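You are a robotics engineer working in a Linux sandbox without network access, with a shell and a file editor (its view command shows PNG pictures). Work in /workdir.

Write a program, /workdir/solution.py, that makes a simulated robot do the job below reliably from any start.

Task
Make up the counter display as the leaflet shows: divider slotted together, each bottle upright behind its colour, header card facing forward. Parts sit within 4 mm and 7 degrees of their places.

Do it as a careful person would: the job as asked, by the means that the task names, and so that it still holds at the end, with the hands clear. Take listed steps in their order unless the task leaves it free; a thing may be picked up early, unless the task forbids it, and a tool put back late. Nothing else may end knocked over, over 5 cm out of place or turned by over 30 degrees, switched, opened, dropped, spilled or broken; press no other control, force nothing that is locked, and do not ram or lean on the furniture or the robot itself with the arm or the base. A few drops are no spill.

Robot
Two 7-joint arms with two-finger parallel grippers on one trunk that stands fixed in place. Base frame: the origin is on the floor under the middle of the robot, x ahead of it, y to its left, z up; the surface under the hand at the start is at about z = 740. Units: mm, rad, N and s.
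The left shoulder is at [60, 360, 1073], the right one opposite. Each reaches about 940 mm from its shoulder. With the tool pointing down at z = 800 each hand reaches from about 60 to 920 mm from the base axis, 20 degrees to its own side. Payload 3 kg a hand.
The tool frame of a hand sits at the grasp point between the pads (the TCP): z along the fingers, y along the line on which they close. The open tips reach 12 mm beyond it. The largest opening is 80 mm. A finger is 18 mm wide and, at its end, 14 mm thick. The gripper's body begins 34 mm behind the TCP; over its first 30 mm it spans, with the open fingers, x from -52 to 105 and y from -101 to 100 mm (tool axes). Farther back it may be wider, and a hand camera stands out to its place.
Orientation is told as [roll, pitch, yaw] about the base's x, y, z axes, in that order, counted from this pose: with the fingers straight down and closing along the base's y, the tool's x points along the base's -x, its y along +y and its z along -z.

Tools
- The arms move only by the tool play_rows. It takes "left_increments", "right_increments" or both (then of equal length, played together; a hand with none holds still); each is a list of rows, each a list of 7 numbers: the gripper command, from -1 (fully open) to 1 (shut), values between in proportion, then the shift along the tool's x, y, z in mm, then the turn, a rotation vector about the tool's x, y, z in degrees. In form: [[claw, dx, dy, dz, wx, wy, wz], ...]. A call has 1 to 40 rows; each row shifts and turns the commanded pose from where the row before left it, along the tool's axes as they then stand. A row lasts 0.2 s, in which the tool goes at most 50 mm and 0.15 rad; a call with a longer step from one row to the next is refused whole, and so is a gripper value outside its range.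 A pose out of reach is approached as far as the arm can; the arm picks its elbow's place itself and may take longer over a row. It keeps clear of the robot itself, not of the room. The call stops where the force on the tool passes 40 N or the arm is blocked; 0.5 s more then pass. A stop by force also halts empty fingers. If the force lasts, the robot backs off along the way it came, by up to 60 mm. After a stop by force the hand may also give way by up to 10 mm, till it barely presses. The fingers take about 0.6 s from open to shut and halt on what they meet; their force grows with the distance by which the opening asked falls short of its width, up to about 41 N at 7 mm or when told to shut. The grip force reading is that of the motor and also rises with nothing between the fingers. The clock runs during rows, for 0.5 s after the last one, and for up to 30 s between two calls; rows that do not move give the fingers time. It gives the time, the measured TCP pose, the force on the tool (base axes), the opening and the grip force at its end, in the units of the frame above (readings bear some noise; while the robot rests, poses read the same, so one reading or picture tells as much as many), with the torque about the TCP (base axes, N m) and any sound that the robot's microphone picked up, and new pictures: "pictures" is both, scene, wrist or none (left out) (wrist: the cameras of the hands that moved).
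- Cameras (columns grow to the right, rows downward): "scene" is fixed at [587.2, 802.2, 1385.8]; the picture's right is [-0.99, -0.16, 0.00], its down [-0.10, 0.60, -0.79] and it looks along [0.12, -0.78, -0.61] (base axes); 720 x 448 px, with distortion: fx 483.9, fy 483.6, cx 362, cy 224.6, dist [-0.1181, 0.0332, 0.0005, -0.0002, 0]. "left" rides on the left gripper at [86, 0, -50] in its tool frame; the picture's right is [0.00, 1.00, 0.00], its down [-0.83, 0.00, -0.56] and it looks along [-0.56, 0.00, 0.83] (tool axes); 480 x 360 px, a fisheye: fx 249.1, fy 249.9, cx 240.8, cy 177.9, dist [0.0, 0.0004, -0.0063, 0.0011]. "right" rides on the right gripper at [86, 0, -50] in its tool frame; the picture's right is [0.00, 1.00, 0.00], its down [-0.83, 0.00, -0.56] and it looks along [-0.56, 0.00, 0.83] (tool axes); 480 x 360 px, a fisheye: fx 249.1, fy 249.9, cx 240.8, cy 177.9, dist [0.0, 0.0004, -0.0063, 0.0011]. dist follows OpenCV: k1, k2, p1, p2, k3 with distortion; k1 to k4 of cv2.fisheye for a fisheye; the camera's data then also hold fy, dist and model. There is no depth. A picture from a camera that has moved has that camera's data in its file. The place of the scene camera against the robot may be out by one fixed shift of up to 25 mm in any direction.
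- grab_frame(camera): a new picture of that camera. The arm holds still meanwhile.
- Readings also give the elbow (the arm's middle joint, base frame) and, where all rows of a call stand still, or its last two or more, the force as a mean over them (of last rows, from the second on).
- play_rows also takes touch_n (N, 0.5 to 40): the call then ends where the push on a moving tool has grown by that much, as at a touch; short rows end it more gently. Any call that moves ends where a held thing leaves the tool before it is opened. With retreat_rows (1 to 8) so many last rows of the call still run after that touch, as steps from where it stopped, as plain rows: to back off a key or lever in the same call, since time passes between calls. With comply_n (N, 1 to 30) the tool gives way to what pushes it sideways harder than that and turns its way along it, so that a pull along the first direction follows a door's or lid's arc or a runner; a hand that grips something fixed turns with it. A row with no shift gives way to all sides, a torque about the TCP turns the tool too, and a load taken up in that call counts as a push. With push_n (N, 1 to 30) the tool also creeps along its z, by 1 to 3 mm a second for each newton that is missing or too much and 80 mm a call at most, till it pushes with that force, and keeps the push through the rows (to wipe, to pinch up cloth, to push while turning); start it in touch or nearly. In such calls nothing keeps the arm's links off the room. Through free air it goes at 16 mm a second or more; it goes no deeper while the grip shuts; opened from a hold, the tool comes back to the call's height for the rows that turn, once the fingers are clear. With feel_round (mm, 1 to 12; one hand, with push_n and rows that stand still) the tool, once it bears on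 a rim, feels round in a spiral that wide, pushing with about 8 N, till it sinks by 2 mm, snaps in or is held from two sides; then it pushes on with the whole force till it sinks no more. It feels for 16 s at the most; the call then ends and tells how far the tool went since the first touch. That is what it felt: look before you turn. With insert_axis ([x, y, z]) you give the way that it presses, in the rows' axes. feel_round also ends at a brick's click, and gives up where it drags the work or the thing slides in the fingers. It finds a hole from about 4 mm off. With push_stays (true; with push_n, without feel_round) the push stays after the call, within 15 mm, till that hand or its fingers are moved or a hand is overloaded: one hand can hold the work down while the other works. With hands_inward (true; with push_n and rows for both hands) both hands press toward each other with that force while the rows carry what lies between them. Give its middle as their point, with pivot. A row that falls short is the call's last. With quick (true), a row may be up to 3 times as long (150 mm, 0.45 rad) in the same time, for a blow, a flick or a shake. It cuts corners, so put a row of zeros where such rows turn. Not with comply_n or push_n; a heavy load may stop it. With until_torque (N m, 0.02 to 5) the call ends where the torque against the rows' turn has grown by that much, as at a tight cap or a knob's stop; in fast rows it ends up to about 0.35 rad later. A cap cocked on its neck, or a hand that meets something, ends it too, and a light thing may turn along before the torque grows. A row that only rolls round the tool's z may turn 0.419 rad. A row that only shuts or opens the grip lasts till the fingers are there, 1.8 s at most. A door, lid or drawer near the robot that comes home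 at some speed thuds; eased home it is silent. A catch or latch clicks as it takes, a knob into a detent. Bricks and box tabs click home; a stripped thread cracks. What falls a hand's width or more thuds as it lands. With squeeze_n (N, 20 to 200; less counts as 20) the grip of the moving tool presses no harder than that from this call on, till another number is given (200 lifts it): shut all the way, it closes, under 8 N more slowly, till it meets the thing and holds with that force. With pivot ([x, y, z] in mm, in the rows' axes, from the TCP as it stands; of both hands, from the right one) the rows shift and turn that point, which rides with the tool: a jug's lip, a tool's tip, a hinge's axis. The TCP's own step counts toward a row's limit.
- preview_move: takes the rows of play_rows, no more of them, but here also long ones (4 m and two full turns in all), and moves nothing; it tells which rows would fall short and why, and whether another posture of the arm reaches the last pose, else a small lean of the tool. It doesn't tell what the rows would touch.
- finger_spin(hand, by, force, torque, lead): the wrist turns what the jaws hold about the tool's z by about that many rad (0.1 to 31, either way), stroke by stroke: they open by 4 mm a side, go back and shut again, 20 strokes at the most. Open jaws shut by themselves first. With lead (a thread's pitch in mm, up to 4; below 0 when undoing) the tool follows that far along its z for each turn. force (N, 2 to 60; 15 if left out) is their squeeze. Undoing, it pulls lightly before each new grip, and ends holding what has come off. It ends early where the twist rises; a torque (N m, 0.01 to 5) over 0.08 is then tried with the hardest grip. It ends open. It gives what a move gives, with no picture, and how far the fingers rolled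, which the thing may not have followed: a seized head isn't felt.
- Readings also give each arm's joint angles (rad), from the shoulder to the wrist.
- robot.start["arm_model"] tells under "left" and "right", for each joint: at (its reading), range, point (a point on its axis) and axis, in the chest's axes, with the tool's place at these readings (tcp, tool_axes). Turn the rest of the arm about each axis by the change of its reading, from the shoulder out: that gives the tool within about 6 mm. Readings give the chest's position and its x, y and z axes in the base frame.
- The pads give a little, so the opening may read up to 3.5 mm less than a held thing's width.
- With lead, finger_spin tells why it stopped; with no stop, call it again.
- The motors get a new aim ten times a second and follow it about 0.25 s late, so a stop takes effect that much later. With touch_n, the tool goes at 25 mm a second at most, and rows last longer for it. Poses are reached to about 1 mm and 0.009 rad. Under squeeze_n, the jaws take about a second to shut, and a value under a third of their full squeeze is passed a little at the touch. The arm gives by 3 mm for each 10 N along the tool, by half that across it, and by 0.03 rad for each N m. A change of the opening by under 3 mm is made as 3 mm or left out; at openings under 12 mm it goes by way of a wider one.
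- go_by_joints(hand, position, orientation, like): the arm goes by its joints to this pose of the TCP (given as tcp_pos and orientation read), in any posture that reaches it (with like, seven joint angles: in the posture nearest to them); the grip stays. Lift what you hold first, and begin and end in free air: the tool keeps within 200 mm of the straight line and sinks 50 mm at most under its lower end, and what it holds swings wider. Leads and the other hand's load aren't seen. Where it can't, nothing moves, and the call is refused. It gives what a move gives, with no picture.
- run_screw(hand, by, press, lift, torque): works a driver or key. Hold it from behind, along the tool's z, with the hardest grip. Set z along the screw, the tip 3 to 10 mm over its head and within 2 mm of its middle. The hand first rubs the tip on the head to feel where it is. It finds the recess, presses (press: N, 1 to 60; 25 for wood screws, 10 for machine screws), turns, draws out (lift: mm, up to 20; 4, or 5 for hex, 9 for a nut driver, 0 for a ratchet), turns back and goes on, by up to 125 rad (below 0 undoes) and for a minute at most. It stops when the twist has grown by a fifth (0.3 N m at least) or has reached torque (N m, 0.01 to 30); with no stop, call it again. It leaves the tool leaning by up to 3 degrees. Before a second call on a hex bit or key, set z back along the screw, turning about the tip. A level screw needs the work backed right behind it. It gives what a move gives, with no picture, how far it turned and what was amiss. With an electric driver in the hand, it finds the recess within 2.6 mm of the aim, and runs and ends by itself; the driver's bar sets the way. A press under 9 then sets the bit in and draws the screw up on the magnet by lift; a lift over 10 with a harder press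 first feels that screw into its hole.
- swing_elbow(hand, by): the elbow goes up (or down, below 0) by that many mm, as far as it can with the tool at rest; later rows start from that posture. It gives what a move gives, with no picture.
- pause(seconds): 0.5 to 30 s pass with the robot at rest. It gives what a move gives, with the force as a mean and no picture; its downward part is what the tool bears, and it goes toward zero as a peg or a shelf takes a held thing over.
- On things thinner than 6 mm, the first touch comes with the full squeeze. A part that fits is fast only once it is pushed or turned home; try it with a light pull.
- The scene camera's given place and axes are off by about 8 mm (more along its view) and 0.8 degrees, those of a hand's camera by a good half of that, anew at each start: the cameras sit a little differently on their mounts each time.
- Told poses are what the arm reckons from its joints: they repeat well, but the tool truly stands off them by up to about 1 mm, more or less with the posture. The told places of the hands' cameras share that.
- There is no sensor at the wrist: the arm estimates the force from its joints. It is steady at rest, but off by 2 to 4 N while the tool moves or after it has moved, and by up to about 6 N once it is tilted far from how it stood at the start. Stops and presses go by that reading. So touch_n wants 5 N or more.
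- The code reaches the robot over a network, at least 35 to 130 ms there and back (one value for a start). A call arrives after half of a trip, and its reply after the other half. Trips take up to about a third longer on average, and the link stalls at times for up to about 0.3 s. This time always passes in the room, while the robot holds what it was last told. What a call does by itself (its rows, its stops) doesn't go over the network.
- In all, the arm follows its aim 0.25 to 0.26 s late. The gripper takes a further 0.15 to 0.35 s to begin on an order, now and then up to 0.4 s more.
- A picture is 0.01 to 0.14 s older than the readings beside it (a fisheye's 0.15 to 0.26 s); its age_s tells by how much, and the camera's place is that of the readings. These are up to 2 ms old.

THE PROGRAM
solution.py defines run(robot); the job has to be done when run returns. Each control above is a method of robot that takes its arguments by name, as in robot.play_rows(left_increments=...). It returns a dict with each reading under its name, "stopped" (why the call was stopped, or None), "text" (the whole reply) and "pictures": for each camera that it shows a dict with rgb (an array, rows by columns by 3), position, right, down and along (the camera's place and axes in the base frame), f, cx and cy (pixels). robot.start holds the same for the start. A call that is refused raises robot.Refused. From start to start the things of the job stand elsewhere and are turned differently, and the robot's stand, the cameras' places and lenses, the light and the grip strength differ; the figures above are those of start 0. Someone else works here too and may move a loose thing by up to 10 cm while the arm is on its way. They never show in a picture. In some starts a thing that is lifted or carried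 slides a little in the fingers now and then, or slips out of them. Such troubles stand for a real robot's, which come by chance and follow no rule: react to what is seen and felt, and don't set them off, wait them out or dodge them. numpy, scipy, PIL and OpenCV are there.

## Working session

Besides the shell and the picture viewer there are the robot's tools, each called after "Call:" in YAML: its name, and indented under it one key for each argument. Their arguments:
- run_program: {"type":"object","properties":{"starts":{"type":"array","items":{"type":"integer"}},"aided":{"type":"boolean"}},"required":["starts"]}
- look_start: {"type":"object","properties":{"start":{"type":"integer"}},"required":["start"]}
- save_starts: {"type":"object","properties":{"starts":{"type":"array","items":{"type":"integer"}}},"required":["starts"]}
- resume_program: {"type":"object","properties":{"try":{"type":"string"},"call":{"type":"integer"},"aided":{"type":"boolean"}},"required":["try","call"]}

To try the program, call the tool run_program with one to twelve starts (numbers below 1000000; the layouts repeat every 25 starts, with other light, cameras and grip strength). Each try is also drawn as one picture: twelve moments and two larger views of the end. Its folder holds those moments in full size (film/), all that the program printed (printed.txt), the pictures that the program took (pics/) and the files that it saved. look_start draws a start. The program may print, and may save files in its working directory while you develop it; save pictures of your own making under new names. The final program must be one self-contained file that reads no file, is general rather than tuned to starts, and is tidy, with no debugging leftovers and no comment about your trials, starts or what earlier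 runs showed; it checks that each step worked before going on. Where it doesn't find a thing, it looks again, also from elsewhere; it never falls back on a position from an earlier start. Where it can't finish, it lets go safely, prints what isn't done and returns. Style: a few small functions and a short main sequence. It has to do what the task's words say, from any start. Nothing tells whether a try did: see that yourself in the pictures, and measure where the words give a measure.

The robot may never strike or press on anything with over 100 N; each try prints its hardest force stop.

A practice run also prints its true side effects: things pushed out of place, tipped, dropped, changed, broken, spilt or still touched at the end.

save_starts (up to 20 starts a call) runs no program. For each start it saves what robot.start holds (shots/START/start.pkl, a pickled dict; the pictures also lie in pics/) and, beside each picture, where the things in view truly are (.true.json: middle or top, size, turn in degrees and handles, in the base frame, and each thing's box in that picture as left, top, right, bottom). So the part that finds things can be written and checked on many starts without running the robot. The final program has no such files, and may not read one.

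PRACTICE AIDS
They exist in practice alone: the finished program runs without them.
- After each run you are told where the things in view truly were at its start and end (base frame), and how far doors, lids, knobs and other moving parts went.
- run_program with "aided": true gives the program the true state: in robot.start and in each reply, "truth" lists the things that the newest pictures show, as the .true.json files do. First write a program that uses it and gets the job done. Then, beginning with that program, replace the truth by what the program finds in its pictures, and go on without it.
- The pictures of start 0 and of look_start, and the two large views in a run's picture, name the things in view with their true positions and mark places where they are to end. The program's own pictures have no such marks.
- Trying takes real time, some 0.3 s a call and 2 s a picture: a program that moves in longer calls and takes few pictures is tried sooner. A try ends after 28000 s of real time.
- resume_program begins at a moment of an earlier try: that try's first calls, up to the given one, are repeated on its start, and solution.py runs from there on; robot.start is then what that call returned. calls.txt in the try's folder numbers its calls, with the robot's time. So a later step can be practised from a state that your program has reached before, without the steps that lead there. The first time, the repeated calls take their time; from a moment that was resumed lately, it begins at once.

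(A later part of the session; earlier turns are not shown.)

```bash
cd /workdir; cat src/p4*.py src/p5*.py
```

```text
# ---------------------------------------------------------------- moving

UPPER_ARM, FOREARM = 327, 393


class Unfinished(Exception):
    """A step that could not be done."""


class Setback(Exception):
    """Something that calls for another attempt at a step."""


class Arm:
    """One arm with its gripper, its camera and what it holds."""

    def __init__(self, robot, side):
        self.robot, self.side, self.other = robot, side, None
        self.outward = 1 if side == 'left' else -1
        self.shoulder = np.array([60, 360 * self.outward, 1073])
        self.aside = pose(400, 500 * self.outward, 1060)
        self.mount, self.gains = np.eye(4), white_balance(robot.start['pictures'][side]['rgb'])
        self.claw = -1.0
        self.load = self.in_hand = None
        self.glances = itertools.cycle((0, 30, -30))
        self.read(robot.start)
        self.aim = self.pose

    def read(self, reply):
        self.pose = pose(*reply[self.side + '_tcp_pos'], *np.degrees(reply[self.side + '_orientation']))
        self.gap = reply[self.side + '_finger_gap']
        self.is_blocked = bool(reply.get('stopped')) or np.linalg.norm(reply[self.side + '_ft_force']) > 15

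    def bearing(self, hands):
        return np.degrees(np.arctan2(hands[..., 1, 3] - self.shoulder[1], hands[..., 0, 3] - self.shoulder[0]))

    def twist(self, hands):
        """How far the wrist is turned from the middle of its range at these hand poses."""
        return wrap(heading(hands) - self.bearing(hands) + 45 * self.outward)

    def wrist(self, hands):
        """Where the forearm ends at these hand poses: behind the hand and off its axis, toward the shoulder."""
        axis = hands[..., :3, 2]
        to_shoulder = self.shoulder - hands[..., :3, 3]
        radial = to_shoulder - (to_shoulder * axis).sum(-1, keepdims=True) * axis
        return hands[..., :3, 3] + 207 * axis + 88 * radial / np.linalg.norm(radial, axis=-1, keepdims=True)

    def bend(self, hands):
        """How far the hand points inward of the forearm at these poses, with the elbow on top."""
        x, y, z = np.moveaxis(self.wrist(hands) - self.shoulder, -1, 0)
        level, direct = np.hypot(x, y), np.sqrt(x * x + y * y + z * z)
        at_wrist = np.arccos(np.minimum((direct ** 2 + FOREARM ** 2 - UPPER_ARM ** 2) / (2 * direct * FOREARM), 1))
        lean = np.arctan2(-(hands[..., 0, 2] * x + hands[..., 1, 2] * y) / level, hands[..., 2, 2])
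        return 78 + np.degrees(np.arctan2(z, level) - at_wrist - lean)

    def strain(self, hands, margin=0):
        """How far these hand poses lie beyond the arm's comfortable reach, twist and bend (0 where they don't)."""
        stretch = np.linalg.norm(self.wrist(hands) - self.shoulder, axis=-1)
        excesses = stretch + margin - 700, np.abs(self.twist(hands)) - 155, -28 - self.bend(hands)
        return np.maximum(excesses, 0).sum(0)

    def within_reach(self, hand):
        """The nearest pose to this one that the arm takes comfortably."""
        hand = hand.copy()
        for _ in range(150):
            twist = self.twist(hand)
            hand[:3, :3] = pose(yaw=np.clip(twist, -154, 154) - twist)[:3, :3] @ hand[:3, :3]
            if np.linalg.norm(self.wrist(hand) - self.shoulder) <= 700:
                break
            hand[:2, 3] += (self.shoulder[:2] - hand[:2, 3]) * 0.004
        return hand

    def way(self, start, end, step):
        """Poses from start to end, with the wrist turning the way round that its range allows."""
        def parts(hand):
            lean = Rotation.from_matrix((hand @ pose(yaw=-heading(hand)))[:3, :3]).as_rotvec(degrees=True)
            return np.r_[hand[:3, 3], lean[:2], self.twist(hand) + self.bearing(hand) - 45 * self.outward]

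        def whole(x, y, z, about_x, about_y, yaw):
            lean = Rotation.from_rotvec([about_x, about_y, 0], degrees=True).as_matrix()
            hand = pose(x, y, z, yaw=yaw)
            hand[:3, :3] = lean @ hand[:3, :3]
            return hand

        first, last = parts(start), parts(end)
        count = max(np.linalg.norm((last - first)[:3]) / step, np.abs(last - first)[3:].sum() / min(8, step / 2), 1)
        return [whole(*each) for each in np.linspace(first, last, int(np.ceil(count)) + 1)[1:]]

    def is_at(self, hand):
        return np.abs(numbers(inverse(hand) @ self.pose) * (1, 1, 1, 3, 3, 3)).max() < 3.5

    def move(self, *targets, step=40, **options):
        """Moves through the targets in straight lines. Tells whether it got there without a stop."""
        path = [self.aim]
        for target in targets:
            path += self.way(path[-1], target, step)
        for first in range(0, len(path) - 1, 40):
            piece, rows = path[first:first + 41], []
            for before, after in zip(piece, piece[1:]):
                change = inverse(before) @ after
                turn = Rotation.from_matrix(change[:3, :3]).as_rotvec(degrees=True)
                rows.append([self.claw, *(np.r_[change[:3, 3], turn] * (-1, 1, -1, -1, 1, -1)).tolist()])
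            reply = self.robot.play_rows(**{self.side + '_increments': rows}, **options)
            self.read(reply)
            error = numbers(inverse(piece[-1]) @ self.pose)
            astray = bool(reply['stopped']) or not self.is_at(piece[-1])
            self.aim = self.pose if astray else piece[-1] @ pose(*0.25 * error)
            log(' ', self.side[0], numbers(piece[-1]), 'e', error, 'g', self.gap, 'F', reply[self.side + '_ft_force'], reply['stopped'] or ('ASTRAY' if astray else ''))  #D
            if self.load and self.claw == 1 and self.gap < 0.8:
                self.load = None
                raise Setback(f'something slipped out of the {self.side} hand')
            if astray:
                return False
        return True

    def go(self, *targets, step=40):
        """A move through free air, which has to arrive."""
        if not self.move(*targets, step=step):
            nearest = np.argmin([apart(target, self.pose) for target in targets])
            if self.is_blocked or not self.move(*targets[nearest:], step=step):
                raise Setback(f'the {self.side} arm is held up')

    def open(self, gap, **options):
        if self.claw != 1 - gap / 40:
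            self.claw = 1 - gap / 40
            self.move(self.aim, **options)

    def rise(self, height, step=40):
        if self.aim[2, 3] < height - 2:
            self.go(self.within_reach(at_height(self.aim, height)), step=step)

    def get_ready(self, gap):
        """Opens the empty hand so far, once it is above everything on the table."""
        self.rise(990)
        self.open(gap)

    def is_near(self, target):
        """Whether the target lies just about straight above or below the hand."""
        offset = np.abs(target - self.aim)
        return offset[:2, 3].max() < 8 and offset[:3, :3].max() < 0.1

    def swing(self, hand):
        """Goes by the joints to a pose high over the table, so that the elbow comes back to its place on top."""
        posture = -self.outward * self.bearing(hand), 20, 0, 105, 0, 70, self.outward * self.twist(hand) - 45
        with contextlib.suppress(self.robot.Refused):
            self.read(self.robot.go_by_joints(hand=self.side, position=hand[:3, 3].tolist(),
                                              orientation=np.radians(numbers(hand)[3:]).tolist(),
                                              like=np.radians(posture).tolist()))
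            self.aim = self.pose
        log(' ', self.side[0], 'swing', numbers(hand), 'e', numbers(inverse(hand) @ self.pose), '' if self.is_at(hand) else 'MISSED')  #D
        if not self.is_at(hand):
            self.go(hand)

    def travel(self, target):
        """Goes up, over everything on the table, and down to the target, with the other arm out of the way."""
        if target is not self.aside:
            self.other.park()
        height, step = 1035 if self.load is HEADER else 990, 30 if self.load else 40
        above = self.within_reach(at_height(target, max(height, target[2, 3])))
        if not self.is_near(target):
            self.rise(height, step)
            if self.load:
                self.go(above, step=step)
            else:
                self.swing(above)
        if not self.is_at(target):
            self.go(target, step=step)

    def park(self):
        if apart(self.pose, self.aside) > 10:
            self.travel(self.aside)

    def look(self):
        self.robot.pause(seconds=0.5)
        picture = self.robot.grab_frame(camera=self.side)['pictures'][self.side]
        return View(picture, self.mount, self.gains, [(hand_in_view(self.gap), self.pose)])

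    def carried(self):
        return [(self.load, self.pose @ self.in_hand)] if self.load else []

    def holding(self, place):
        """The hand pose at which the load has this pose."""
        return place @ inverse(self.in_hand)


# ---------------------------------------------------------------- what is where

class Holder:
    """The box or the stand: its pose, and the poses in its frame of the parts that are in it."""

    def __init__(self, name, shape, pattern):
        self.name, self.shape, self.pattern = name, shape, pattern
        self.place = self.home = self.settled = None
        self.parts, self.shifted = {}, False

    def contents(self, but=None):
        return [(CARDS.get(name, BOTTLE), self.place @ local) for name, local in self.parts.items() if name != but]

    def things(self, but=None):
        return [(self.shape, self.place)] * (self is not but) + self.contents(but)


class Bottle:
    def __init__(self, colour, place):
        self.colour, self.place = colour, place

    def middle(self):
        return self.place @ pose(z=57)


class Scene:
    """What is known of the table."""

    def __init__(self):
        self.box, self.stand = Holder('box', BOX, BOX_PATTERN), Holder('stand', STAND, STAND_PATTERN)
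        self.slots = {name: pose(0, y, 8) for name, y in zip(CARDS, SLOTS)}
        self.stand.parts = dict(self.slots)
        self.bottles, self.misses, self.handled, self.homes = [], [], set(), {}
        self.labels, self.spots, self.fixtures = None, None, np.empty((0, 3))
        self.bounds = (280, -640), (1060, 660)

    def missing(self, colour):
        """How many bottles of this colour are neither in the box nor known to be on the table."""
        known = [self.labels[cell[1]] for cell in self.box.parts if cell not in CARDS]
        known += [bottle.colour for bottle in self.bottles]
        return (len(ROWS) if colour in COLOURS else 1) - known.count(colour)

    def loose(self, but=None):
        return [(BOTTLE, bottle.place) for bottle in self.bottles if bottle is not but]

    def things(self, but=None):
        """Everything as (shape, pose) pairs, but for one holder, part or bottle."""
        return self.box.things(but) + self.stand.things(but) + self.loose(but)

    def obstacles(self, but=None):
        return np.r_[cloud(self.things(but)), self.fixtures]


def cloud(things):
    """Points that stand for these (shape, pose) pairs as obstacles."""
    return np.concatenate([np.empty((0, 3)), *(apply(place, shape.points[::1 if shape is BOTTLE else 5])
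                                               for shape, place in things)])


def crowding(room, places, obstacles):
    """How deep the obstacle points reach into the room at each of these poses."""
    centres = places[..., :2, 3].reshape(-1, 2)
    near = obstacles[((obstacles[:, :2] > centres.min(0) - 190) & (obstacles[:, :2] < centres.max(0) + 190)).all(1)]
    local = (near - places[..., None, :3, 3]) @ places[..., :3, :3]
    return room.depth(local).max(-1, initial=0)


def trouble(arm, hands, obstacles, lift=0, margin=0):
    """0 for hand poses that the arm reaches, also that much higher, without touching anything."""
    hands = np.asarray(hands)
    low_enough = obstacles[obstacles[:, 2] > hands[..., 2, 3].min() - 45]
    wrist_room = np.linalg.norm(low_enough - arm.wrist(hands)[..., None, :], axis=-1).min(-1, initial=200)
    return (np.maximum(arm.strain(hands, margin), arm.strain(pose(z=lift) @ hands, margin))
            + crowding(HAND_ROOM, hands, low_enough) + np.maximum(70 * (2 - hands[..., 2, 2]) - wrist_room, 0))


def facing(arm, place):
    """This place, turned along the arm's bearing."""
    return pose(*place[:3, 3], yaw=arm.bearing(place))


def low_way(arm, scene, target):
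    """Hand poses that take the load to above the target, rising no sooner and no higher than the things in its way ask."""
    obstacles, room, height = scene.obstacles(), LOAD_ROOMS[arm.load], arm.aim[2, 3]
    level, way = np.array([arm.aim, *arm.way(arm.aim, at_height(target, height), 25)]), []
    for index in range(1, len(level)):
        for needed in np.arange(height, 1090, 8):
            ahead = np.array([at_height(hand, needed) for hand in level[index - 1:index + 2]])
            loads = ahead @ arm.in_hand
            if (min(apply(load, room.points)[:, 2].min() for load in loads) > TABLE - 6
                    and crowding(HAND_ROOM, ahead, obstacles).max() == crowding(room, loads, obstacles).max() == 0):
                break
        if index == len(level) - 1:
            needed = max(needed, target[2, 3])
        if needed > height + 1:
            way += [at_height(level[index - 1], each) for each in (height, needed)[index == 1:]]
            height = needed
    return [arm.within_reach(hand) for hand in (*way, at_height(level[-1], height))]


def open_spot(arm, scene):
    """A pose for the held card on the nearest open table, and one from which the other hand's camera faces it there."""
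    helper, shape, obstacles = arm.other, arm.load, scene.obstacles()
    lane = np.array([pose(x, 0, 32) for x in (-shape.half_length, 0, shape.half_length)])
    room = np.minimum(KDTree(obstacles[:, :2]).query(scene.spots)[0], scene.spots[:, 0] - scene.spots[0, 0] + 80)
    lack = shape.half_length + 60 - room
    costs = np.linalg.norm(scene.spots - (arm.aim @ arm.in_hand)[:2, 3], axis=1) + 6 * np.maximum(lack, 0)
    for spot in scene.spots[costs.argsort()]:
        sight = facing(helper, pose(*spot, TABLE))
        place, eye = sight @ pose(yaw=-100), sight @ pose(-250, 0, 260, pitch=-30)
        if helper.strain(eye) == 0 and trouble(arm, place @ lane, obstacles, 210).max() == 0:
            return place, eye
    raise Unfinished('there is no open spot that both arms reach')


def card_places(name):
    """The poses in the box that will do for this card."""
    return [PLACES[name]] if name == 'header' else [PLACES[name], PLACES[name] @ pose(yaw=180)]


def cell_places(row, column):
    """The poses of a bottle in a cell that put the fingers between its neighbours, the camera in front first."""
    return [pose(COLUMNS[column], ROWS[row], FLOOR, yaw=yaw) for yaw in (45, 135, -45, -135)]


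def entries(shape, places):
    """For each of these poses in the box, the hand poses that put a thing there: at the end, and tipped on the way in."""
    pitch = 4 * np.sign(GRIPS[shape][0, 3])
    stages = pose(), pose(z=30, pitch=pitch), pose(z=30, pitch=-pitch * (shape is SHORT))
    return np.array([[place @ stage @ GRIPS[shape] for stage in stages] for place in places])


def easiest(arm, scene, shape, places):
    """Of these poses in the box, the one at which the hand has the most reach and room."""
    obstacles = np.r_[cloud(scene.stand.things() + scene.loose()), scene.fixtures]
    troubles = trouble(arm, scene.box.place @ entries(shape, places), obstacles, 120).max(1)
    return places[(troubles + np.arange(len(places)) / 100).argmin()]


def jobs_at_box(scene, left, right):
    """For each arm, the hand poses in the box's frame that it still needs, as groups of equally good choices."""
    cards = [entries(CARDS[name], (card_places(name) * 2)[:2]) for name in CARDS if name not in scene.box.parts]
    cells = [entries(BOTTLE, cell_places(row, column)[:2])[:, :1] for row in (0, 1) for column in (0, 3)]
    return (left, np.array(cards)), (right, np.array(cells))


def between(start, end, count=7):
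    first, last = numbers(start), numbers(end)
    last[YAW] = first[YAW] + wrap(last[YAW] - first[YAW])
    return np.array([pose(*each) for each in np.linspace(first, last, count)])


WALL_GRIPS = [pose(x, y, z, yaw=yaw + turn) for turn in (0, 180) for x, y, z, yaw in (
    *((x, -49, 47, 0) for x in COLUMNS[[1, 2, 0, 3]]), *((x, y, 47, 90) for x in (-91, 91) for y in ROWS),
    *((x, 49, 63, 0) for x in COLUMNS))]


def box_drag(arms, start, end, obstacles):
    """An arm and a grip on a wall by which the box can be slid from start to end, or None."""
    way = between(start, end)
    squeezed = crowding(BOX_ROOM, way, obstacles)
    if squeezed.max() > squeezed[0] + 1:
        return None
    for grip, arm in itertools.product(WALL_GRIPS, arms):
        hands = way @ grip
        if np.ptp(arm.twist(hands)) < 180 and arm.strain(hands).max() == 0 and trouble(arm, hands, obstacles, 130).max() == 0:
            return arm, grip
    return None


def plan_box(scene, left, right, obstacles):
    """The least move of the box after which both arms have reach and room to fill it.

    Gives the trouble that remains, the box's pose, and the arm and grip that slide it there (none: it stays).
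    """
    needs, free = jobs_at_box(scene, left, right), [arm for arm in (left, right) if not arm.load]
    start = scene.box.place
    x, y, _, _, _, yaw = numbers(start)
    front = cloud([(BOX, scene.box.home), (STAND, scene.stand.home), *scene.loose()])[:, 0].min() - 40

    def remaining(box):
        return (sum(trouble(arm, box @ hands, obstacles, 120, 6).max(2).min(1).max() for arm, hands in needs)
                + max(front - apply(box, BOX.points[::20])[:, 0].min(), 0))

    best, least = (start, ()), remaining(start) - 4
    moves = grid(np.arange(-260, 21, 10), np.arange(-200, 201, 10), np.arange(-90, 91, 15))
    efforts = (np.hypot(*moves.T[:2]) + 0.8 * np.abs(moves[:, 2])) / 40
    for effort, (dx, dy, turn) in zip(np.sort(efforts), moves[efforts.argsort()]):
        if effort >= least:
            break
        if max(np.hypot(x + dx - arm.shoulder[0], y + dy - arm.shoulder[1]) for arm in (left, right)) > 800:
            continue
        box = pose(x + dx, y + dy, TABLE, yaw=yaw + turn)
        if effort + sum(arm.strain(box @ hands, 6).max(2).min(1).max() for arm, hands in needs) < least:
            cost = effort + remaining(box)
            if cost < least and (drag := box_drag(free, start, box, obstacles)):
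                best, least = (box, drag), cost
    log('plan', numbers(best[0] @ inverse(pose(x, y, TABLE)))[5] - yaw, (best[0] - start)[:2, 3], remaining(best[0]))  #D
    return remaining(best[0]), *best


def plan_stand(stand, left):
    """Where the stand has to be, drawn along its length, for the left arm to reach all that is in it."""
    grips = np.array([place @ GRIPS[HEADER] for place in (pose(0, SLOTS[4], 8), HEADER_ASIDE)])
    for pull in (0, *range(20, 220, 10)):
        place = stand.place @ pose(y=-pull)
        if left.strain(pose(z=120) @ place @ grips).max() <= (0 if pull else 5):
            break
    return place


def cap_grip(lean):
    """The hand on a bottle's cap, leaning so far from its axis, with the fingertips clear of the bottle's shoulder."""
    angle = np.radians(abs(lean))
    return pose(z=81.5 + 12 * np.cos(angle) + 9 * np.sin(angle), pitch=lean)


def bottle_grip(arm, place, obstacles):
    """The best hand pose for a bottle at this pose, and its drawback: 0 for the best kind of grip without trouble.

    A standing bottle is best taken from above; for a far one the hand leans toward the robot. A lying one is best
    taken aslant from its tip, since it can then be stood up at once, and else from above, leaning clear of its neighbours.
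    """
    if is_upright(place):
        options = [(2 * (lean > 0) + lean / 100, facing(arm, place) @ pose(yaw=turn) @ cap_grip(lean))
                   for lean in range(0, 45, 5)
                   for turn in ((180, 165, 195, 150, 210) if lean else (0, 30, -30, 60, -60, 90, -90))]
    else:
        aslant = pose(z=1.5) @ place @ cap_grip(-45)
        options = [(2 * (abs(arm.twist(aslant)) > 110), aslant)]
        for z, turn, roll, pitch in grid([50, 25, 90], [0, 180], [0, 18, -18], [0, 25]):
            hand = place @ pose(z=z, pitch=-90) @ pose(roll=roll, pitch=pitch, yaw=turn) @ pose(z=0.4 * abs(roll))
            options.append((1 + (abs(roll) + pitch) / 50, hand))
    drawbacks, hands = map(np.array, zip(*options))
    drawbacks = drawbacks + trouble(arm, hands, obstacles, 50, 0 if is_upright(place) else 20)
    return hands[drawbacks.argmin()], drawbacks.min()


def resting_places(arm, spot):
    """The poses on a spot that the load can be given: upright if the hold allows, else a bottle's tip toward the robot."""
    spot = facing(arm, pose(*spot, TABLE))
    if arm.in_hand[2, 2] > 0.5:
        return [spot @ pose(yaw=turn) for turn in (heading(arm.aim) - arm.bearing(arm.aim), 0, 180)]
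    return [spot @ pose(yaw=turn) @ (LYING if arm.load is BOTTLE else FLAT) for turn in (180, 135, 225)]


def free_place(arm, scene, near, keep_from):
    """Where to put the load down, so that the hand has room now and the right hand easily takes a bottle later."""
    obstacles, right = scene.obstacles(), min(arm, arm.other, key=lambda each: each.outward)
    footprints = KDTree(obstacles[:, :2])
    distances = np.array([np.linalg.norm(scene.spots - place[:2, 3], axis=1) for place in (near, *keep_from)])
    for spot in scene.spots[np.argsort(distances[0] + 6 * np.maximum(220 - distances[1:], 0).sum(0))]:
        for place in resting_places(arm, spot):
            if (footprints.query(apply(place, arm.load.points)[:, :2])[0].min() > 25
                    and trouble(arm, arm.holding(place), obstacles, 50) == 0
                    and (arm.load is not BOTTLE or bottle_grip(right, place, obstacles)[1] == 0)):
                return place
    raise Unfinished('there is no free spot on the table')
```

```bash
cd /workdir; cat src/p6*.py; cat harness.txt
```

```text
# ---------------------------------------------------------------- finding things

def over(arm, place, height, turn=0):
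    """A pose from which the arm's camera looks down on this place."""
    return arm.within_reach(pose(*place[:2, 3], height, yaw=heading(place) + turn))


def locate(view, shape, place, blockers, free=ON_TABLE):
    """Fits a yellow or brown thing that stands near this pose. Gives the pose and how well its outline matches."""
    place = search_edges(view, shape, place, {X: 14, Y: 14, YAW: 4}, blockers, by_colour=True)
    place, quality = fit(view, shape, place, free, blockers, by_colour=True)
    return fit(view, shape, place, free, blockers)[0], quality


def reach(arm, scene, hand):
    """Takes the hand to this pose, keeping what it carries low over the table."""
    if arm.load and not arm.is_near(hand):
        arm.other.park()
        arm.go(*low_way(arm, scene, hand), hand, step=25)
    else:
        arm.travel(hand)


def look_round(arm, *holders):
    """Views that cover the arm's half of the table, and the ground close round these holders."""
    views, turn = [], next(arm.glances)
    hands = [pose(x, y * arm.outward, 1080, yaw=turn) for x, y in ((480, 330), (720, 330), (720, 100), (480, 100))]
    hands += [over(arm, facing(arm, holder.place), 1060, turn + side) for holder in holders for side in (90, -90)]
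    arm.get_ready(80)
    for hand in hands:
        arm.travel(hand)
        views.append(arm.look())
    return views


def whole_table(scene, views):
    return Plan(views, *scene.bounds, 5)


def erase(views, things):
    for view, thing in itertools.product(views, things):
        view.erase(*thing)


def list_bottles(scene, views, yaws=()):
    """Notes the loose bottles that these views show, the clearest of each colour."""
    scene.bottles = []
    for colour, place in whole_table(scene, views).bottles(yaws, scene.misses):
        is_fixture = (np.linalg.norm(scene.fixtures[:, :2] - apply(place, (0, 0, 57))[:2], axis=1) < (12 if is_upright(place) else 40)).any()
        if scene.missing(colour) and not is_fixture:
            scene.bottles.append(Bottle(colour, place))


def survey(left, right, scene):
    """Finds the stand, the box and the bottles, and calibrates both cameras on the box."""
    views = {arm: look_round(arm) for arm in (left, right)}
    all_views = views[left] + views[right]
    for holder in (scene.stand, scene.box):
        holder.place, score = whole_table(scene, all_views).best(holder.pattern, np.arange(-180, 180, 4))
        log(holder.name, numbers(holder.place), score)  #D
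        if score < 0.5:
            raise Setback(f'the {holder.name} is not in sight')
        erase(all_views, holder.things())
    list_bottles(scene, all_views)
    first, second = (calibrate_camera(arm, scene, views[arm]) for arm in (right, left))
    if abs(heading(inverse(first) @ second)) > 90:
        raise Setback("the box's front can't be told from its back")
    list_bottles(scene, all_views)
    if len(scene.bottles) < 2:
        raise Setback('the bottles are not in sight')
    map_table(scene, all_views)
    search(left, scene, scene.stand)
    scene.box.home, scene.stand.home = scene.box.place, scene.stand.place
    scene.bounds = scene.spots[0] - 130, scene.spots[-1] + 130


def map_table(scene, views):
    """Notes the fixtures, the spots where things can be put down, and where the bottles that aren't needed belong."""
    places = np.array([place[:2, 3] for _, place in scene.things()])
    (front, right), (back, left) = places.min(0), places.max(0)
    fixtures = whole_table(scene, views).fixtures()
    scene.fixtures = fixtures[(fixtures[:, 0] > front + 100) & (BOX_ROOM.depth(apply(inverse(scene.box.place), fixtures)) < -25)]
    scene.spots = grid(np.arange(front, back, 15), np.arange(right - 160, left + 170, 15))
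    scene.homes = {bottle.colour: bottle.place for bottle in scene.bottles if bottle.colour not in COLOURS}


def sight_box(views, box, blockers):
    """Fits the box in view after view, each time from what the earlier ones have shown.

    Gives the summed quality of the sightings, the camera's mounting error, the box's pose and the misfit.
    """
    mount, misfit, sightings, qualities = np.eye(4), np.inf, {}, {}
    for view in views * 2:
        view.camera = view.told @ mount
        seen, qualities[view] = locate(view, BOX, box, blockers, range(6))
        points = view.outline(BOX, seen, blockers)[0][::4]
        sightings.pop(view, None)
        if qualities[view] > 0.8 and len(points) > 60:
            sightings[view] = view, points, view.project(apply(seen, points))
            mount, box, misfit = calibrate(list(sightings.values()), box)
    log('sight', np.array(list(qualities.values())), len(sightings))  #D
    return sum(qualities[view] for view in sightings), mount, box, misfit


def calibrate_camera(arm, scene, far_views):
    """Looks at the box from four sides to learn how the camera sits. Gives the box's pose, the right way round."""
    box, views = scene.box, []
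    blockers = scene.things(but=box)
    for turn, side, height in ((100, 35, 890), (35, -35, 1040), (-35, 35, 890), (-100, -35, 1040)):
        hand = arm.within_reach(facing(arm, box.place) @ pose(z=height - TABLE, yaw=turn * arm.outward) @ pose(y=side))
        if crowding(HAND_ROOM, hand, cloud(blockers)) > 0:
            hand[2, 3] = 940
        arm.travel(hand)
        views.append(arm.look())
    views = sorted(views, key=lambda view: -view.told[2, 3]) + far_views
    quality, mount, place, misfit = max((sight_box(views, box.place @ pose(yaw=turn), blockers) for turn in (0, 180)),
                                        key=lambda result: result[0])
    log('mount', numbers(mount), 'box', numbers(place), quality, misfit)  #D
    if quality < 4 or misfit > 1:
        raise Setback(f"the {arm.side} camera's pictures of the box don't agree")
    arm.mount, box.place = mount, place
    for view in views:
        view.camera = view.told @ mount
    return place


def measure(arm, scene, holder, view, place):
    """Where the view shows the box or the stand near this pose, and how sure that is."""
    holder.place, before = place, holder.place
    blockers = scene.things(but=holder) + arm.carried()
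    holder.place = before
    place, _ = locate(view, holder.shape, place, blockers)
    return place, agreement(view, holder.shape, place, blockers)


def search(arm, scene, holder):
    """Looks for the box or the stand from high up, all round the place where it was last seen."""
    views, (x, y, _, _, _, yaw) = [], numbers(holder.place)
    for turn in (0, 50, -50, 100, -100):
        arm.travel(over(arm, facing(arm, holder.place), 1060, turn))
        views.append(arm.look())
        views[-1].blockers += arm.carried()
        erase(views[-1:], [thing for other in (scene.box, scene.stand) if other is not holder for thing in other.things()])
        patch = Plan(views, (x - 260, y - 260), (x + 260, y + 260), 4)
        guesses = holder.place, patch.best(holder.pattern, yaw + np.arange(-45, 46, 3))[0]
        place, sureness = best(measure(arm, scene, holder, views[-1], guess) for guess in guesses)
        log('search', holder.name, numbers(place)[[0, 1, 5]], sureness)  #D
        if sureness > 0.65:
            holder.place = place
            return
    raise Unfinished(f'the {holder.name} is not in sight')


def confirm(arm, scene, holder, hand):
    """Goes to this hand pose and measures the box or the stand from there. Gives the view."""
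    for doubt in (0.55, 0):
        reach(arm, scene, hand)
        view, expected = arm.look(), holder.place
        place, sureness = measure(arm, scene, holder, view, expected)
        log('confirm', holder.name, numbers(place)[[0, 1, 5]], 'moved', numbers(inverse(expected) @ place)[[0, 1, 5]], sureness)  #D
        if sureness >= doubt and apart(place, expected) < 7:
            holder.place = place
            return view
        search(arm, scene, holder)
        if apart(holder.place, expected) > 5:
            break
    raise Setback(f'the {holder.name} is not where it was')


def find_card(arm, scene, holder, name, spot, turn, spans):
    """Measures a card in the box or the stand from above a spot in its frame. Tells whether it is there."""
    shape = CARDS[name]
    arm.get_ready(80)
    for glance in (0, 20, -20):
        hand = over(arm, holder.place @ holder.parts[name] @ spot, 1030 if shape is HEADER else 940, turn + glance)
        view, expected = confirm(arm, scene, holder, hand), holder.place @ holder.parts[name]
        blockers = scene.things(but=name)
        place, quality = fit(view, shape, search_edges(view, shape, expected, spans, blockers), sorted({Y, *spans}), blockers)
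        log('find_card', name, numbers(inverse(holder.place) @ place), quality)  #D
        if quality > 0.45:
            if abs((inverse(expected) @ place)[0, 3]) < 2.5:
                place = shifted(place, [X], -(inverse(expected) @ place)[0, 3])
            holder.parts[name] = inverse(holder.place) @ place
            return True
    return False


def is_in_slot(arm, scene, name):
    """Looks whether a card stands in its slot, into which it may also have dropped back, and takes note of it."""
    stand, spot = scene.stand, pose(-20 if name == 'header' else 10, -15)
    spans = {X: 8 if name in stand.parts else 22, ROLL: 3}
    stand.parts.setdefault(name, scene.slots[name])
    if find_card(arm, scene, stand, name, spot, 45, spans):
        scene.slots[name] = stand.parts[name]
    else:
        del stand.parts[name]
    return name in stand.parts


def find_fallen(arm, scene, name):
    """Looks for a strip that lies flat on the table. Gives it as a thing of its own, with its top toward -y."""
    shape = CARDS[name]
    corners = zip(apply(FLAT, shape.low), apply(FLAT, shape.high))
    strip = Holder(name, Blocks(*(np.transpose(pair).ravel() for pair in corners)), flat_pattern(shape))
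    views = look_round(arm, scene.box, scene.stand)
    erase(views, scene.things())
    strip.place, score = whole_table(scene, views).best(strip.pattern, np.arange(0, 180, 5))
    log('fallen', numbers(strip.place), score)  #D
    if shape is HEADER or score < 0.5:
        raise Setback(f'the {name} was dropped and does not lie where it can be picked up')
    view = confirm(arm, scene, strip, over(arm, facing(arm, strip.place), 900))
    log('sides', [fit(view, strip.shape, strip.place @ pose(yaw=turn), ON_TABLE, scene.things())[1] for turn in (0, 180)])  #D
    strip.place = best(fit(view, strip.shape, strip.place @ pose(yaw=turn), ON_TABLE, scene.things()) for turn in (0, 180))[0]
    return strip


def read_labels(arms, scene):
    """The colours on the box's front, from its -x end."""
    patches = [grid(x + np.arange(-12, 13, 3), [-51.5], np.arange(33, 42, 2)) for x in COLUMNS]
    hues = [np.empty((0, 2))] * len(patches)
    for turn in (0, 35, -35, 60, -60):
        hand = scene.box.place @ pose(y=-50, yaw=90 + turn) @ pose(-60, 0, 200)
        arm = min(arms, key=lambda arm: arm.strain(hand))
        view = confirm(arm, scene, scene.box, arm.within_reach(hand))
        for index, patch in enumerate(patches):
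            points = apply(scene.box.place, patch)
            points = points[view.sees(points, scene.things())]
            if len(points):
                hues[index] = np.r_[hues[index], hue_of(sample(view.smooth, view.project(points)[None])[0])]
        if min(map(len, hues)) > 15:
            seen = [np.median(each, axis=0) for each in hues]
            log('labels', np.array(seen).ravel() * 100)  #D
            return min(itertools.permutations(COLOURS),
                       key=lambda order: np.square(np.subtract(seen, [HUES[colour] for colour in order])).sum())
    raise Unfinished("the colours on the box can't be read")


def find_bottles(arm, scene):
    """Looks over the table anew for the loose bottles, with the other hand's camera too if one is missing."""
    views = []
    for each in (arm,) if arm.other.load else (arm, arm.other):
        views += look_round(each, scene.box)
        erase(views, scene.box.things() + scene.stand.things())
        list_bottles(scene, views, range(0, 360, 10))
        if not any(map(scene.missing, COLOURS)):
            break


def measure_standing(view, colour, place, blockers, span):
    """Where the view shows a bottle upright near this pose, and how well it matches (0 if the colour is another)."""
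    for share in (1, 0.3):
        place = search_edges(view, BOTTLE, place, {X: share * span, Y: share * span}, blockers)
    place, quality = fit(view, BOTTLE, place, (X, Y), blockers)
    log('  bottle', colour, place[:2, 3], quality, view.share(colour, apply(place, ring(10, 88))))  #D
    return place, quality * (view.share(colour, apply(place, ring(10, 88))) > 0.6)


def spot_bottle(view, colour, near, blockers):
    """Where the view shows a bottle round this place, upright or on its side, and how well its edges and colours match."""
    erase([view], blockers)
    patch, spans = Plan([view], near[:2, 3] - 130, near[:2, 3] + 130, 2), {Y: 4, Z: 10, ROLL: 4}
    standing, first_score = patch.best(standing_pattern(colour), [0])
    standing, first = measure_standing(view, colour, standing, blockers, 8)
    lying, second_score = patch.best(lying_pattern(colour), np.arange(0, 360, 4))
    lying, second = fit(view, BOTTLE, search_edges(view, BOTTLE, lying @ LYING, spans, blockers), list(spans), blockers)
    log('  spot', colour, 'up', standing[:2, 3], first_score, first, 'lying', apply(lying, (0, 0, 57))[:2], second_score, second)  #D
    return best([(standing, first + first_score), (lying, second + second_score)])


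def measure_bottle(arm, scene, bottle):
    """Measures a loose bottle from where the hand is."""
    view, blockers = arm.look(), scene.things(but=bottle)
    if is_upright(bottle.place):
        place, quality = measure_standing(view, bottle.colour, bottle.place, blockers, 14)
        if quality > 0.42:
            bottle.place = place
            return
    place, quality = spot_bottle(view, bottle.colour, bottle.middle(), blockers)
    if quality < 1.52:
        scene.misses.append(bottle.place)
        find_bottles(arm, scene)
        raise Setback(f'a {bottle.colour} bottle is not where it was')
    bottle.place = place


def find_bottle(arm, scene, bottle):
    arm.get_ready(48)
    arm.travel(over(arm, facing(arm, bottle.middle()), 930, 30 * (len(scene.misses) % 2)))
    measure_bottle(arm, scene, bottle)


def is_filled(arm, scene, cell):
    """Looks whether a bottle of the right colour stands in this cell, and takes note of it."""
    box = scene.box
    local = box.parts.setdefault(cell, easiest(arm, scene, BOTTLE, cell_places(*cell)))
    arm.open(48)
    for height in (45, 100):
        view = confirm(arm, scene, box, box.place @ local @ GRIPS[BOTTLE] @ pose(z=height))
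        place, quality = measure_standing(view, scene.labels[cell[1]], box.place @ local, scene.things(but=cell), 4)
        if quality > 0.35 and apart(place, box.place @ local) < 5:
            return True
    del box.parts[cell]
    return False

# ======== dev harness
import pickle as _pickle, traceback as _tb, time as _time
np.set_printoptions(suppress=True, linewidth=250, precision=2)
_LOG = []
_REC = None
def _fmt(a):
    if isinstance(a, (float, np.floating)): return '%.2f' % a
    if isinstance(a, np.ndarray): return '[' + ' '.join('%.1f' % v if abs(v) >= 1 or a.ndim == 1 and len(a) in (2, 3, 6) else '%.2f' % v for v in a.ravel()) + ']'
    if isinstance(a, (list, tuple)): return '(' + ' '.join(_fmt(v) for v in a) + ')'
    return str(a)
def log(*a):
    _LOG.append('%d %s' % (len(_REC.calls) if _REC else 0, ' '.join(_fmt(v) for v in a)))
def snap(arm):
    arm.robot.grab_frame(camera=arm.side)
    log('snap')
def _pack(reply):
    r = dict(reply); r.pop('text', None) if not r.get('stopped') else None
    r['pictures'] = {k: {**p, 'rgb': cv2.imencode('.png', p['rgb'], [cv2.IMWRITE_PNG_COMPRESSION, 1])[1].tobytes()} for k, p in (r.get('pictures') or {}).items()}
    return r
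def _unpack(r):
    r = dict(r)
    r['pictures'] = {k: {**p, 'rgb': cv2.imdecode(np.frombuffer(p['rgb'], np.uint8), 1)} for k, p in r['pictures'].items()}
    return r
class _End(BaseException):
    pass
class _Recorder:
    def __init__(self, robot, old=None, upto=0):
        self.robot, self.old, self.upto, self.calls = robot, old, upto, []
        self.Refused = robot.Refused if robot else type('Refused', (Exception,), {})
        self.start = _unpack(old['start']) if old else robot.start
    def __getattr__(self, name):
        def call(**kw):
            n = len(self.calls)
            if n < self.upto:
                c = self.old['calls'][n]
                assert c[0] == name, (n, c[0], name)
                self.calls.append(c)
                reply = _unpack(c[2])
            else:
                if self.robot is None: raise _End()
                reply = getattr(self.robot, name)(**kw)
                self.calls.append((name, kw, _pack(reply)))
            if 'ound' in reply.get('text', '') and 'sound' in reply.get('text', '').lower(): log('SOUND', [l for l in reply['text'].split('\n') if 'sound' in l.lower()])
            return reply
        return call
_run = run
def run(robot):
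    global _REC
    old = _pickle.load(open(_REPLAY[0], 'rb')) if _REPLAY else None
    _REC = _Recorder(robot, old, _REPLAY[1] if _REPLAY else 0)
    t0 = _time.process_time()
    try:
        _run(_REC)
    except Exception:
        log(_tb.format_exc()); print(_tb.format_exc()[-60:])
    finally:
        log('cpu', _time.process_time() - t0)
        open('log.txt', 'w').write('\n'.join(_LOG) + '\n')
        _pickle.dump({'start': _pack(_REC.start), 'calls': _REC.calls}, open('rec.pkl', 'wb'))
```

```bash
cd /workdir; sed -n 1,330p src/p7*.py
```

```text
# ---------------------------------------------------------------- handling

def close_on(arm, hand, thickness):
    """Comes down along the fingers onto this pose and grips something that thick."""
    start, gap = arm.aim, 40 * (1 - arm.claw)
    arm.go(hand @ pose(z=(inverse(hand) @ start)[2, 3]), step=15)
    if arm.move(hand, step=10, touch_n=8):
        arm.open(0)
        if max(thickness - 4, 1) < arm.gap < thickness + 1.5:
            return
        arm.open(gap)
    arm.go(start, step=15)
    raise Setback('a grip missed')


def let_go(arm, gap, clearance):
    arm.open(gap)
    arm.load = None
    arm.go(arm.aim @ pose(z=clearance), step=12)


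def set_down(arm, scene, near, keep_from):
    """Puts the load on the free spot nearest to one place and well away from others. Gives its pose there."""
    place = free_place(arm, scene, near, keep_from)
    log('set down', numbers(arm.holding(place)))  #D
    reach(arm, scene, pose(z=40 if arm.load in CARDS.values() else 26) @ arm.holding(place))
    arm.move(pose(z=-6) @ arm.holding(place), step=4, touch_n=5)
    let_go(arm, arm.gap + 21, 45)
    return place


# ---------------------------------------------------------------- the box and the stand

def grip_holder(arm, scene, holder, grip, thickness):
    """Grips what is at this pose in the frame of the box or the stand, after a last look from just above it."""
    arm.open(thickness + 19)
    confirm(arm, scene, holder, holder.place @ grip @ pose(z=35))
    close_on(arm, holder.place @ grip, thickness)


def slide(arm, scene, holder, goal, grip, thickness):
    """Slides the box or the stand over the table."""
    confirm(arm, scene, holder, over(arm, holder.place, 945, heading(grip)))
    grip_holder(arm, scene, holder, grip, thickness)
    arm.move(*(between(holder.place, goal)[1:] @ grip), step=14)
    place = arm.pose @ inverse(grip)
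    holder.place, holder.shifted = pose(*place[:2, 3], TABLE, yaw=heading(place)), True
    let_go(arm, thickness + 19, 35)
    confirm(arm, scene, holder, over(arm, holder.place, 945, heading(grip)))


def place_box(left, right, scene):
    """Slides the box to where both arms can work in it, after taking bottles out of its way."""
    stand = scene.stand
    on_stand = [(STAND, pose()), (HEADER, HEADER_ASIDE), *((CARDS[name], local) for name, local in stand.parts.items())]
    stand_things = [(shape, base @ local) for shape, local in on_stand for base in (stand.place, plan_stand(stand, left))]
    for cleared in range(4):
        remaining, place, drag = plan_box(scene, left, right, np.r_[cloud(scene.loose() + stand_things), scene.fixtures])
        if remaining < 6 or cleared == 3 or right.load:
            break
        bottle = min(scene.bottles, key=lambda each: apart(each.place, place))
        move_bottle(right, scene, bottle, bottle.place, keep_from=[place])
    if drag:
        slide(drag[0], scene, scene.box, place, drag[1], 3)
    scene.box.settled = scene.box.place


def keep_box_in_reach(left, right, scene):
    if apart(scene.box.place, scene.box.settled) > 15:
        place_box(left, right, scene)


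def pull_stand(arm, scene):
    """Draws the stand toward the arm, if the header is out of reach."""
    goal = plan_stand(scene.stand, arm)
    if apart(goal, scene.stand.place) > 10:
        slide(arm, scene, scene.stand, goal, pose(0, SLOTS[0], 48), 3)


def stand_back(arm, scene):
    """Slides the empty stand back to where it stood."""
    if scene.stand.shifted and not scene.stand.parts and apart(scene.stand.place, scene.stand.home) > 25:
        slide(arm, scene, scene.stand, scene.stand.home, pose(0, SLOTS[0], 26), 19)


# ---------------------------------------------------------------- the cards

def take_card(arm, scene, name):
    stand, shape = scene.stand, CARDS[name]
    grip_holder(arm, scene, stand, stand.parts[name] @ GRIPS[shape], 3)
    x, _, z, _, pitch, _ = numbers(inverse(arm.pose) @ stand.place @ stand.parts[name])
    arm.load, arm.in_hand = shape, pose(x, 0, z, pitch=pitch)


def header_aside(arm, scene):
    """Slides the header along its slot, out of the way of the hand that takes the strips."""
    stand = scene.stand
    if not is_in_slot(arm, scene, 'header'):
        raise Setback('the header is not in its slot')
    take_card(arm, scene, 'header')
    lifted, aside = pose(0, SLOTS[4], 15), HEADER_ASIDE @ pose(z=1, roll=-1)
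    way = lifted @ pose(stand.parts['header'][0, 3]), lifted @ pose(-80), aside
    arm.move(*(arm.holding(stand.place @ local) for local in way), step=8)
    released, expected = arm.pose @ arm.in_hand, stand.place
    let_go(arm, 22, 35)
    stand.parts['header'] = HEADER_ASIDE @ pose(roll=-2)
    search(arm, scene, stand)
    if apart(stand.place, expected) > 5:
        stand.parts['header'], stand.shifted = inverse(stand.place) @ released, True
        raise Setback('the stand moved along with the header')


def pinch_flat(arm, scene, strip):
    """Takes a strip that lies flat by its long edges, with a light grip."""
    shape = CARDS[strip.name]
    turns = [pose(yaw=turn) for turn in (0, 180)]
    grips = np.array([turn @ pose(x, 0, 12) for turn in turns for x in ((-21, -28) if shape is SHORT else (22, -22))])
    troubles = trouble(arm, strip.place @ grips, scene.obstacles(), 60)
    log('pinch', troubles)  #D
    if troubles.min() > 12:
        raise Unfinished(f'the {strip.name} was dropped where the hand has no room')
    grip = grips[troubles.argmin()]
    arm.open(76)
    confirm(arm, scene, strip, strip.place @ grip @ pose(z=70))
    arm.go(strip.place @ grip @ pose(z=8), step=15)
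    arm.move(strip.place @ grip @ pose(z=-5), step=1, touch_n=5)
    arm.go(arm.aim @ pose(z=0.5))
    arm.open(0, squeeze_n=20)
    if not 54 < arm.gap < 60:
        let_go(arm, 76, 60)
        raise Setback('a grip missed')
    arm.load, arm.in_hand = shape, inverse(grip) @ FLAT @ pose(yaw=heading(grip))


def turn_upright(arm, scene):
    """Has the other hand take the flat strip by its end and turn it upright, and takes it back from above."""
    helper, shape = arm.other, arm.load
    end = pose(shape.half_length - 4, 0, 12, pitch=90) @ pose(yaw=180)
    meeting = pose(520, 60 * arm.outward, 1010, yaw=-90 * arm.outward)
    reach(arm, scene, meeting)
    hand, in_hand = arm.pose @ arm.in_hand @ end, inverse(GRIPS[shape] @ pose(z=12))
    helper.open(24)
    helper.go(hand @ pose(z=200), hand @ pose(z=45))
    try:
        close_on(helper, hand, 3)
        helper.load, helper.in_hand = shape, inverse(end)
        let_go(arm, 80, 130)
        helper.go(helper.holding(meeting @ in_hand), step=20)
        arm.open(22, squeeze_n=200)
        close_on(arm, meeting, 3)
        arm.load, arm.in_hand = shape, in_hand
    finally:
        let_go(helper, 24, 45)
        helper.go(helper.aim @ pose(z=180))
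        helper.park()


def is_held_deep(arm, view):
    """Whether the held strip's top edge, which passes close by the camera, shows at full width against the dark pads."""
    pixels = view.project(apply(arm.pose, grid([-10], np.arange(-13, 13.1, 0.2), [-9, -5, -1]))).reshape(-1, 3, 2)
    red = uniform_filter1d(sample(view.smooth, pixels)[..., 0] * (sample(view.warmth, pixels) > 0.2), 3, axis=0)
    darkest, brightest = (extreme(red, 25, axis=0, mode='constant') for extreme in (minimum_filter1d, maximum_filter1d))
    pads = np.percentile(sample(view.smooth, pixels)[..., 0], 20, axis=0)
    return (darkest > np.maximum(1.5 * pads, 0.85 * brightest)).any()


def finds_corner(arm, view):
    """Measures the held card by its lower corner against the table. Tells whether that is about where it should be."""
    along, across = np.arange(-9, 9, 0.1), np.arange(-5, 5.1, 0.1)
    points = apply(arm.pose @ arm.in_hand, grid(along - arm.load.half_length, across, [0]))
    warmth = sample(view.warmth, view.project(points).reshape(len(along), -1, 2))
    ridge = warmth.max(1)
    rise = ridge[20:] - ridge[:-20]
    if ridge[0] > -0.1 or rise.max() < 0.35:
        log('no corner', ridge[0], rise.max())  #D
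        return False
    inside = warmth[rise.argmax() + 20]
    x, y = along[rise.argmax() + 10], across[inside > (inside.max() + ridge[0]) / 2].mean()
    log('corner', x, y, rise.max(), ridge[0])  #D
    arm.in_hand = arm.in_hand @ pose(x, y)
    return True


def seen_from_side(arm, scene, eye):
    """How the held card sits between the fingers, as the other hand's camera shows it from this pose."""
    helper, shape = arm.other, arm.load
    helper.swing(eye)
    view = helper.look()
    helper.park()
    view.blockers += [(hand_in_view(arm.gap), arm.pose), *scene.things()]
    guesses = (search_edges(view, shape, arm.pose @ pose(pitch=pitch) @ inverse(GRIPS[shape]), {X: 24, Z: 24, PITCH: 4})
               for pitch in np.arange(-12, 91, 6) * -np.sign(GRIPS[shape][0, 3]))
    place, quality = best(fit(view, shape, guess, (X, Z, PITCH)) for guess in guesses)
    usual = fit(view, shape, search_edges(view, shape, arm.pose @ arm.in_hand, {X: 8, Z: 4, PITCH: 2}), (X, Z, PITCH))
    log('from side', numbers(inverse(arm.pose) @ place @ GRIPS[shape])[[0, 2, 4]], quality, 'near', numbers(inverse(arm.pose) @ usual[0] @ GRIPS[shape])[[0, 2, 4]], usual[1])  #D
    return inverse(arm.pose) @ (usual[0] if usual[1] > quality - 0.08 or quality < 0.4 else place)


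def roll_level(arm, place):
    """Sets a card that has slid on its lowest corner and rolls it level about that, so that it turns between the fingers.

    Tells whether it then stands at this pose on the table.
    """
    tilt, gripped = np.degrees(np.arctan2(arm.in_hand[0, 2], arm.in_hand[2, 2])), inverse(arm.in_hand)[:3, 3]
    corner = pose(np.sign(tilt) * arm.load.half_length)
    tilted = (place @ corner @ pose(angle / 4, pitch=angle) @ inverse(corner) for angle in np.linspace(tilt, 0, 9))
    way = [pose(*apply(card, gripped), yaw=heading(place)) for card in tilted]
    arm.go(at_height(way[0], arm.aim[2, 3]), pose(z=12) @ way[0], step=25)
    arm.move(*way, step=5, touch_n=16)
    return apart(arm.pose, way[-1]) < 5 and not arm.move(pose(z=-9) @ way[-1], step=2, touch_n=9)


def grip_afresh(arm, scene):
    """Looks at the held card from the side. If it has slid, stands it between barely open fingers and grips it anew.

    Tells whether that was needed.
    """
    (place, eye), grip = open_spot(arm, scene), GRIPS[arm.load]
    for count in range(8):
        reach(arm, scene, at_height(place @ grip, TABLE + 240))
        arm.in_hand = seen_from_side(arm, scene, eye)
        x, _, z, _, pitch, _ = numbers(arm.in_hand @ grip)
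        if abs(x) < 7 and abs(z) < 4 and abs(pitch) < 2.5:
            arm.in_hand = pose(x) @ inverse(grip)
            return count > 0
        if roll_level(arm, place):
            arm.open(8)
            arm.go(place @ grip, step=4)
            arm.open(0)
            arm.in_hand = inverse(arm.pose) @ place
    raise Unfinished("a card doesn't stay straight between the fingers")


def lookout(arm):
    """Where the card is held, counted from its place, for the camera to see both it and the whole box beside it."""
    beside = -np.copysign(75, arm.mount[0, 3])
    return {LONG: pose(-55, beside, 196), SHORT: pose(-55, 0, 126), HEADER: pose(0, 35, 125)}[arm.load]


def way_in(shape, slot):
    """A card's way into the box as (x, y, z, pitch) of its leading lower corner, counted from where that ends.

    That corner dips in first and finds its wall. A short strip straddles the long one beside the notch, and stands it
    upright at the x given as slot before it slides into the notch. The header finds the box's raised back.
    """
    if shape is LONG:
        return [(-5, 0, 54, 4), (-5, 0, 39, 4), (5.5, 0, 39, 4), (5.5, 0, 39, 0), (4.5, 0, 33, 0), (4, 0, 3, 0)]
    if shape is SHORT:
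        end = 2.5 + np.clip(slot, -0.4, 0.4)
        return [(slot, 9, 61, 4), (slot, 9, 50, 4), (-2.5, 9, 48, 4), (-2.5, 9, 43, 4), (3.5, 9, 43, 4), (3.5, 9, 43, 0),
                (end, 9, 34, 0), (end, 0, 34, 0), (end, 0, 3, 0)]
    return [(-4.5, -2.5, 64, 2), (-4.5, -2.5, 49, 2), (-4.5, 3.5, 49, 2), (-4.5, 3, 42, 2), (3.5, 2.5, 42, 2),
            (3, 2.5, 42, 0), (1.5, 1, 35, 0), (1, 0.5, 3, 0)]


def find_notch(arm, scene, view, local):
    """How far the long strip's notch lies from where it is expected, as x and y of the short strip at this pose in the box."""
    expected, blockers = scene.box.place @ PLACES['long strip'], scene.things(but='long strip') + arm.carried()
    place, quality = fit(view, LONG, search_edges(view, LONG, expected, {Y: 3}, blockers), ON_TABLE, blockers)
    log('long', numbers(inverse(expected) @ place), quality)  #D
    if quality < 0.4:
        raise Setback("the long strip doesn't stand")
    return (inverse(scene.box.place @ local) @ place @ inverse(PLACES['long strip']) @ local)[:2, 3].clip((-3, -1.5), (3, 1.5))


def height_over(arm, place):
    return (inverse(place) @ arm.pose @ arm.in_hand)[2, 3]


def work_home(arm, place, above_floor):
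    """Lowers a card that is well inside the box to the floor. Where it jams, it is eased off and moved to and fro."""
    for _ in range(4):
        if arm.is_at(above_floor) or arm.move(above_floor, step=5, touch_n=7):
            arm.move(pose(z=-9) @ above_floor, step=1.5, touch_n=5)
        log('seated', numbers(inverse(place) @ arm.pose @ arm.in_hand))  #D
        if height_over(arm, place) < 2.5:
            break
        eased = at_height(above_floor, arm.pose[2, 3] + 1.5)
        arm.go(*(eased @ pose(x, y) for x, y in ((0, 0), (2.5, 0), (-2.5, 0), (0, 0), (0, 1.5), (0, -1.5), (0, 0))), step=1)


def lower_card(arm, place, slot):
    """Lowers the held card into the box, with a halt at each bend of its way. Tells whether it came down to the floor.

    A short strip leads with the corner that tilts the long one least, and leaves that upright if it has to come out again.
    """
    end = -1 if slot > 0.5 else np.sign(GRIPS[arm.load][0, 3])
    corner = pose(end * arm.load.half_length)
    way = [arm.holding(place @ corner @ pose(end * x, y, z, pitch=end * pitch) @ inverse(corner))
           for x, y, z, pitch in way_in(arm.load, end * slot)]
    arm.go(at_height(way[0], arm.aim[2, 3]), step=15)
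    if arm.move(pose(z=10) @ way[0], step=15, touch_n=7):
        arm.move(*np.repeat(way, 3, 0)[2:-2], step=5, touch_n=11 if arm.load is HEADER else 7)
    log('entered', numbers(inverse(place) @ arm.pose @ arm.in_hand))  #D
    if height_over(arm, place) < 40:
        work_home(arm, place, way[-1])
    elif arm.load is SHORT and height_over(arm, place) < 53 and not is_upright(inverse(way[-1]) @ arm.pose):
        arm.go(way[1], step=2)
    return height_over(arm, place) < 10


def across_strip(arm):
    """How the brightness changes across the long strip's top between the fingers, in steps of 0.1 mm."""
    view, offsets = arm.look(), np.arange(-80, 81) / 10
    pixels = view.project(apply(arm.pose @ arm.in_hand, grid(np.arange(-24, 40, 2), offsets, [58])))
    return np.gradient(sample(view.smooth, pixels.reshape(-1, len(offsets), 2)).mean((0, 2)))


def stand_free(arm):
    """Lets the long strip come to rest between barely open fingers, until it is seen to stay upright."""
    upright = across_strip(arm)
    for _ in range(4):
        arm.open(0)
        arm.open(4)
        arm.robot.pause(seconds=2)
        arm.open(8)
        shifts = [np.correlate(across_strip(arm), upright, 'same').argmax() - len(upright) // 2 for _ in range(3)]
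        log('tilt', shifts)  #D
        if np.abs(shifts).max() < 12 and np.ptp(shifts) < 6:
            return


def insert_card(arm, scene, name):
    """Lowers the held card into its place. If it has slid or is blocked, it is gripped afresh for another try."""
    box, shape, is_wary = scene.box, CARDS[name], True
    local = easiest(arm, scene, shape, card_places(name))
    for aside in (0, 0, 0, 1, -1, 0, 1, -1):
        view = confirm(arm, scene, box, arm.within_reach(arm.holding(box.place @ local @ lookout(arm))))
        has_corner = shape is not LONG and finds_corner(arm, view)
        looks_right = has_corner if shape is HEADER else is_held_deep(arm, view)
```

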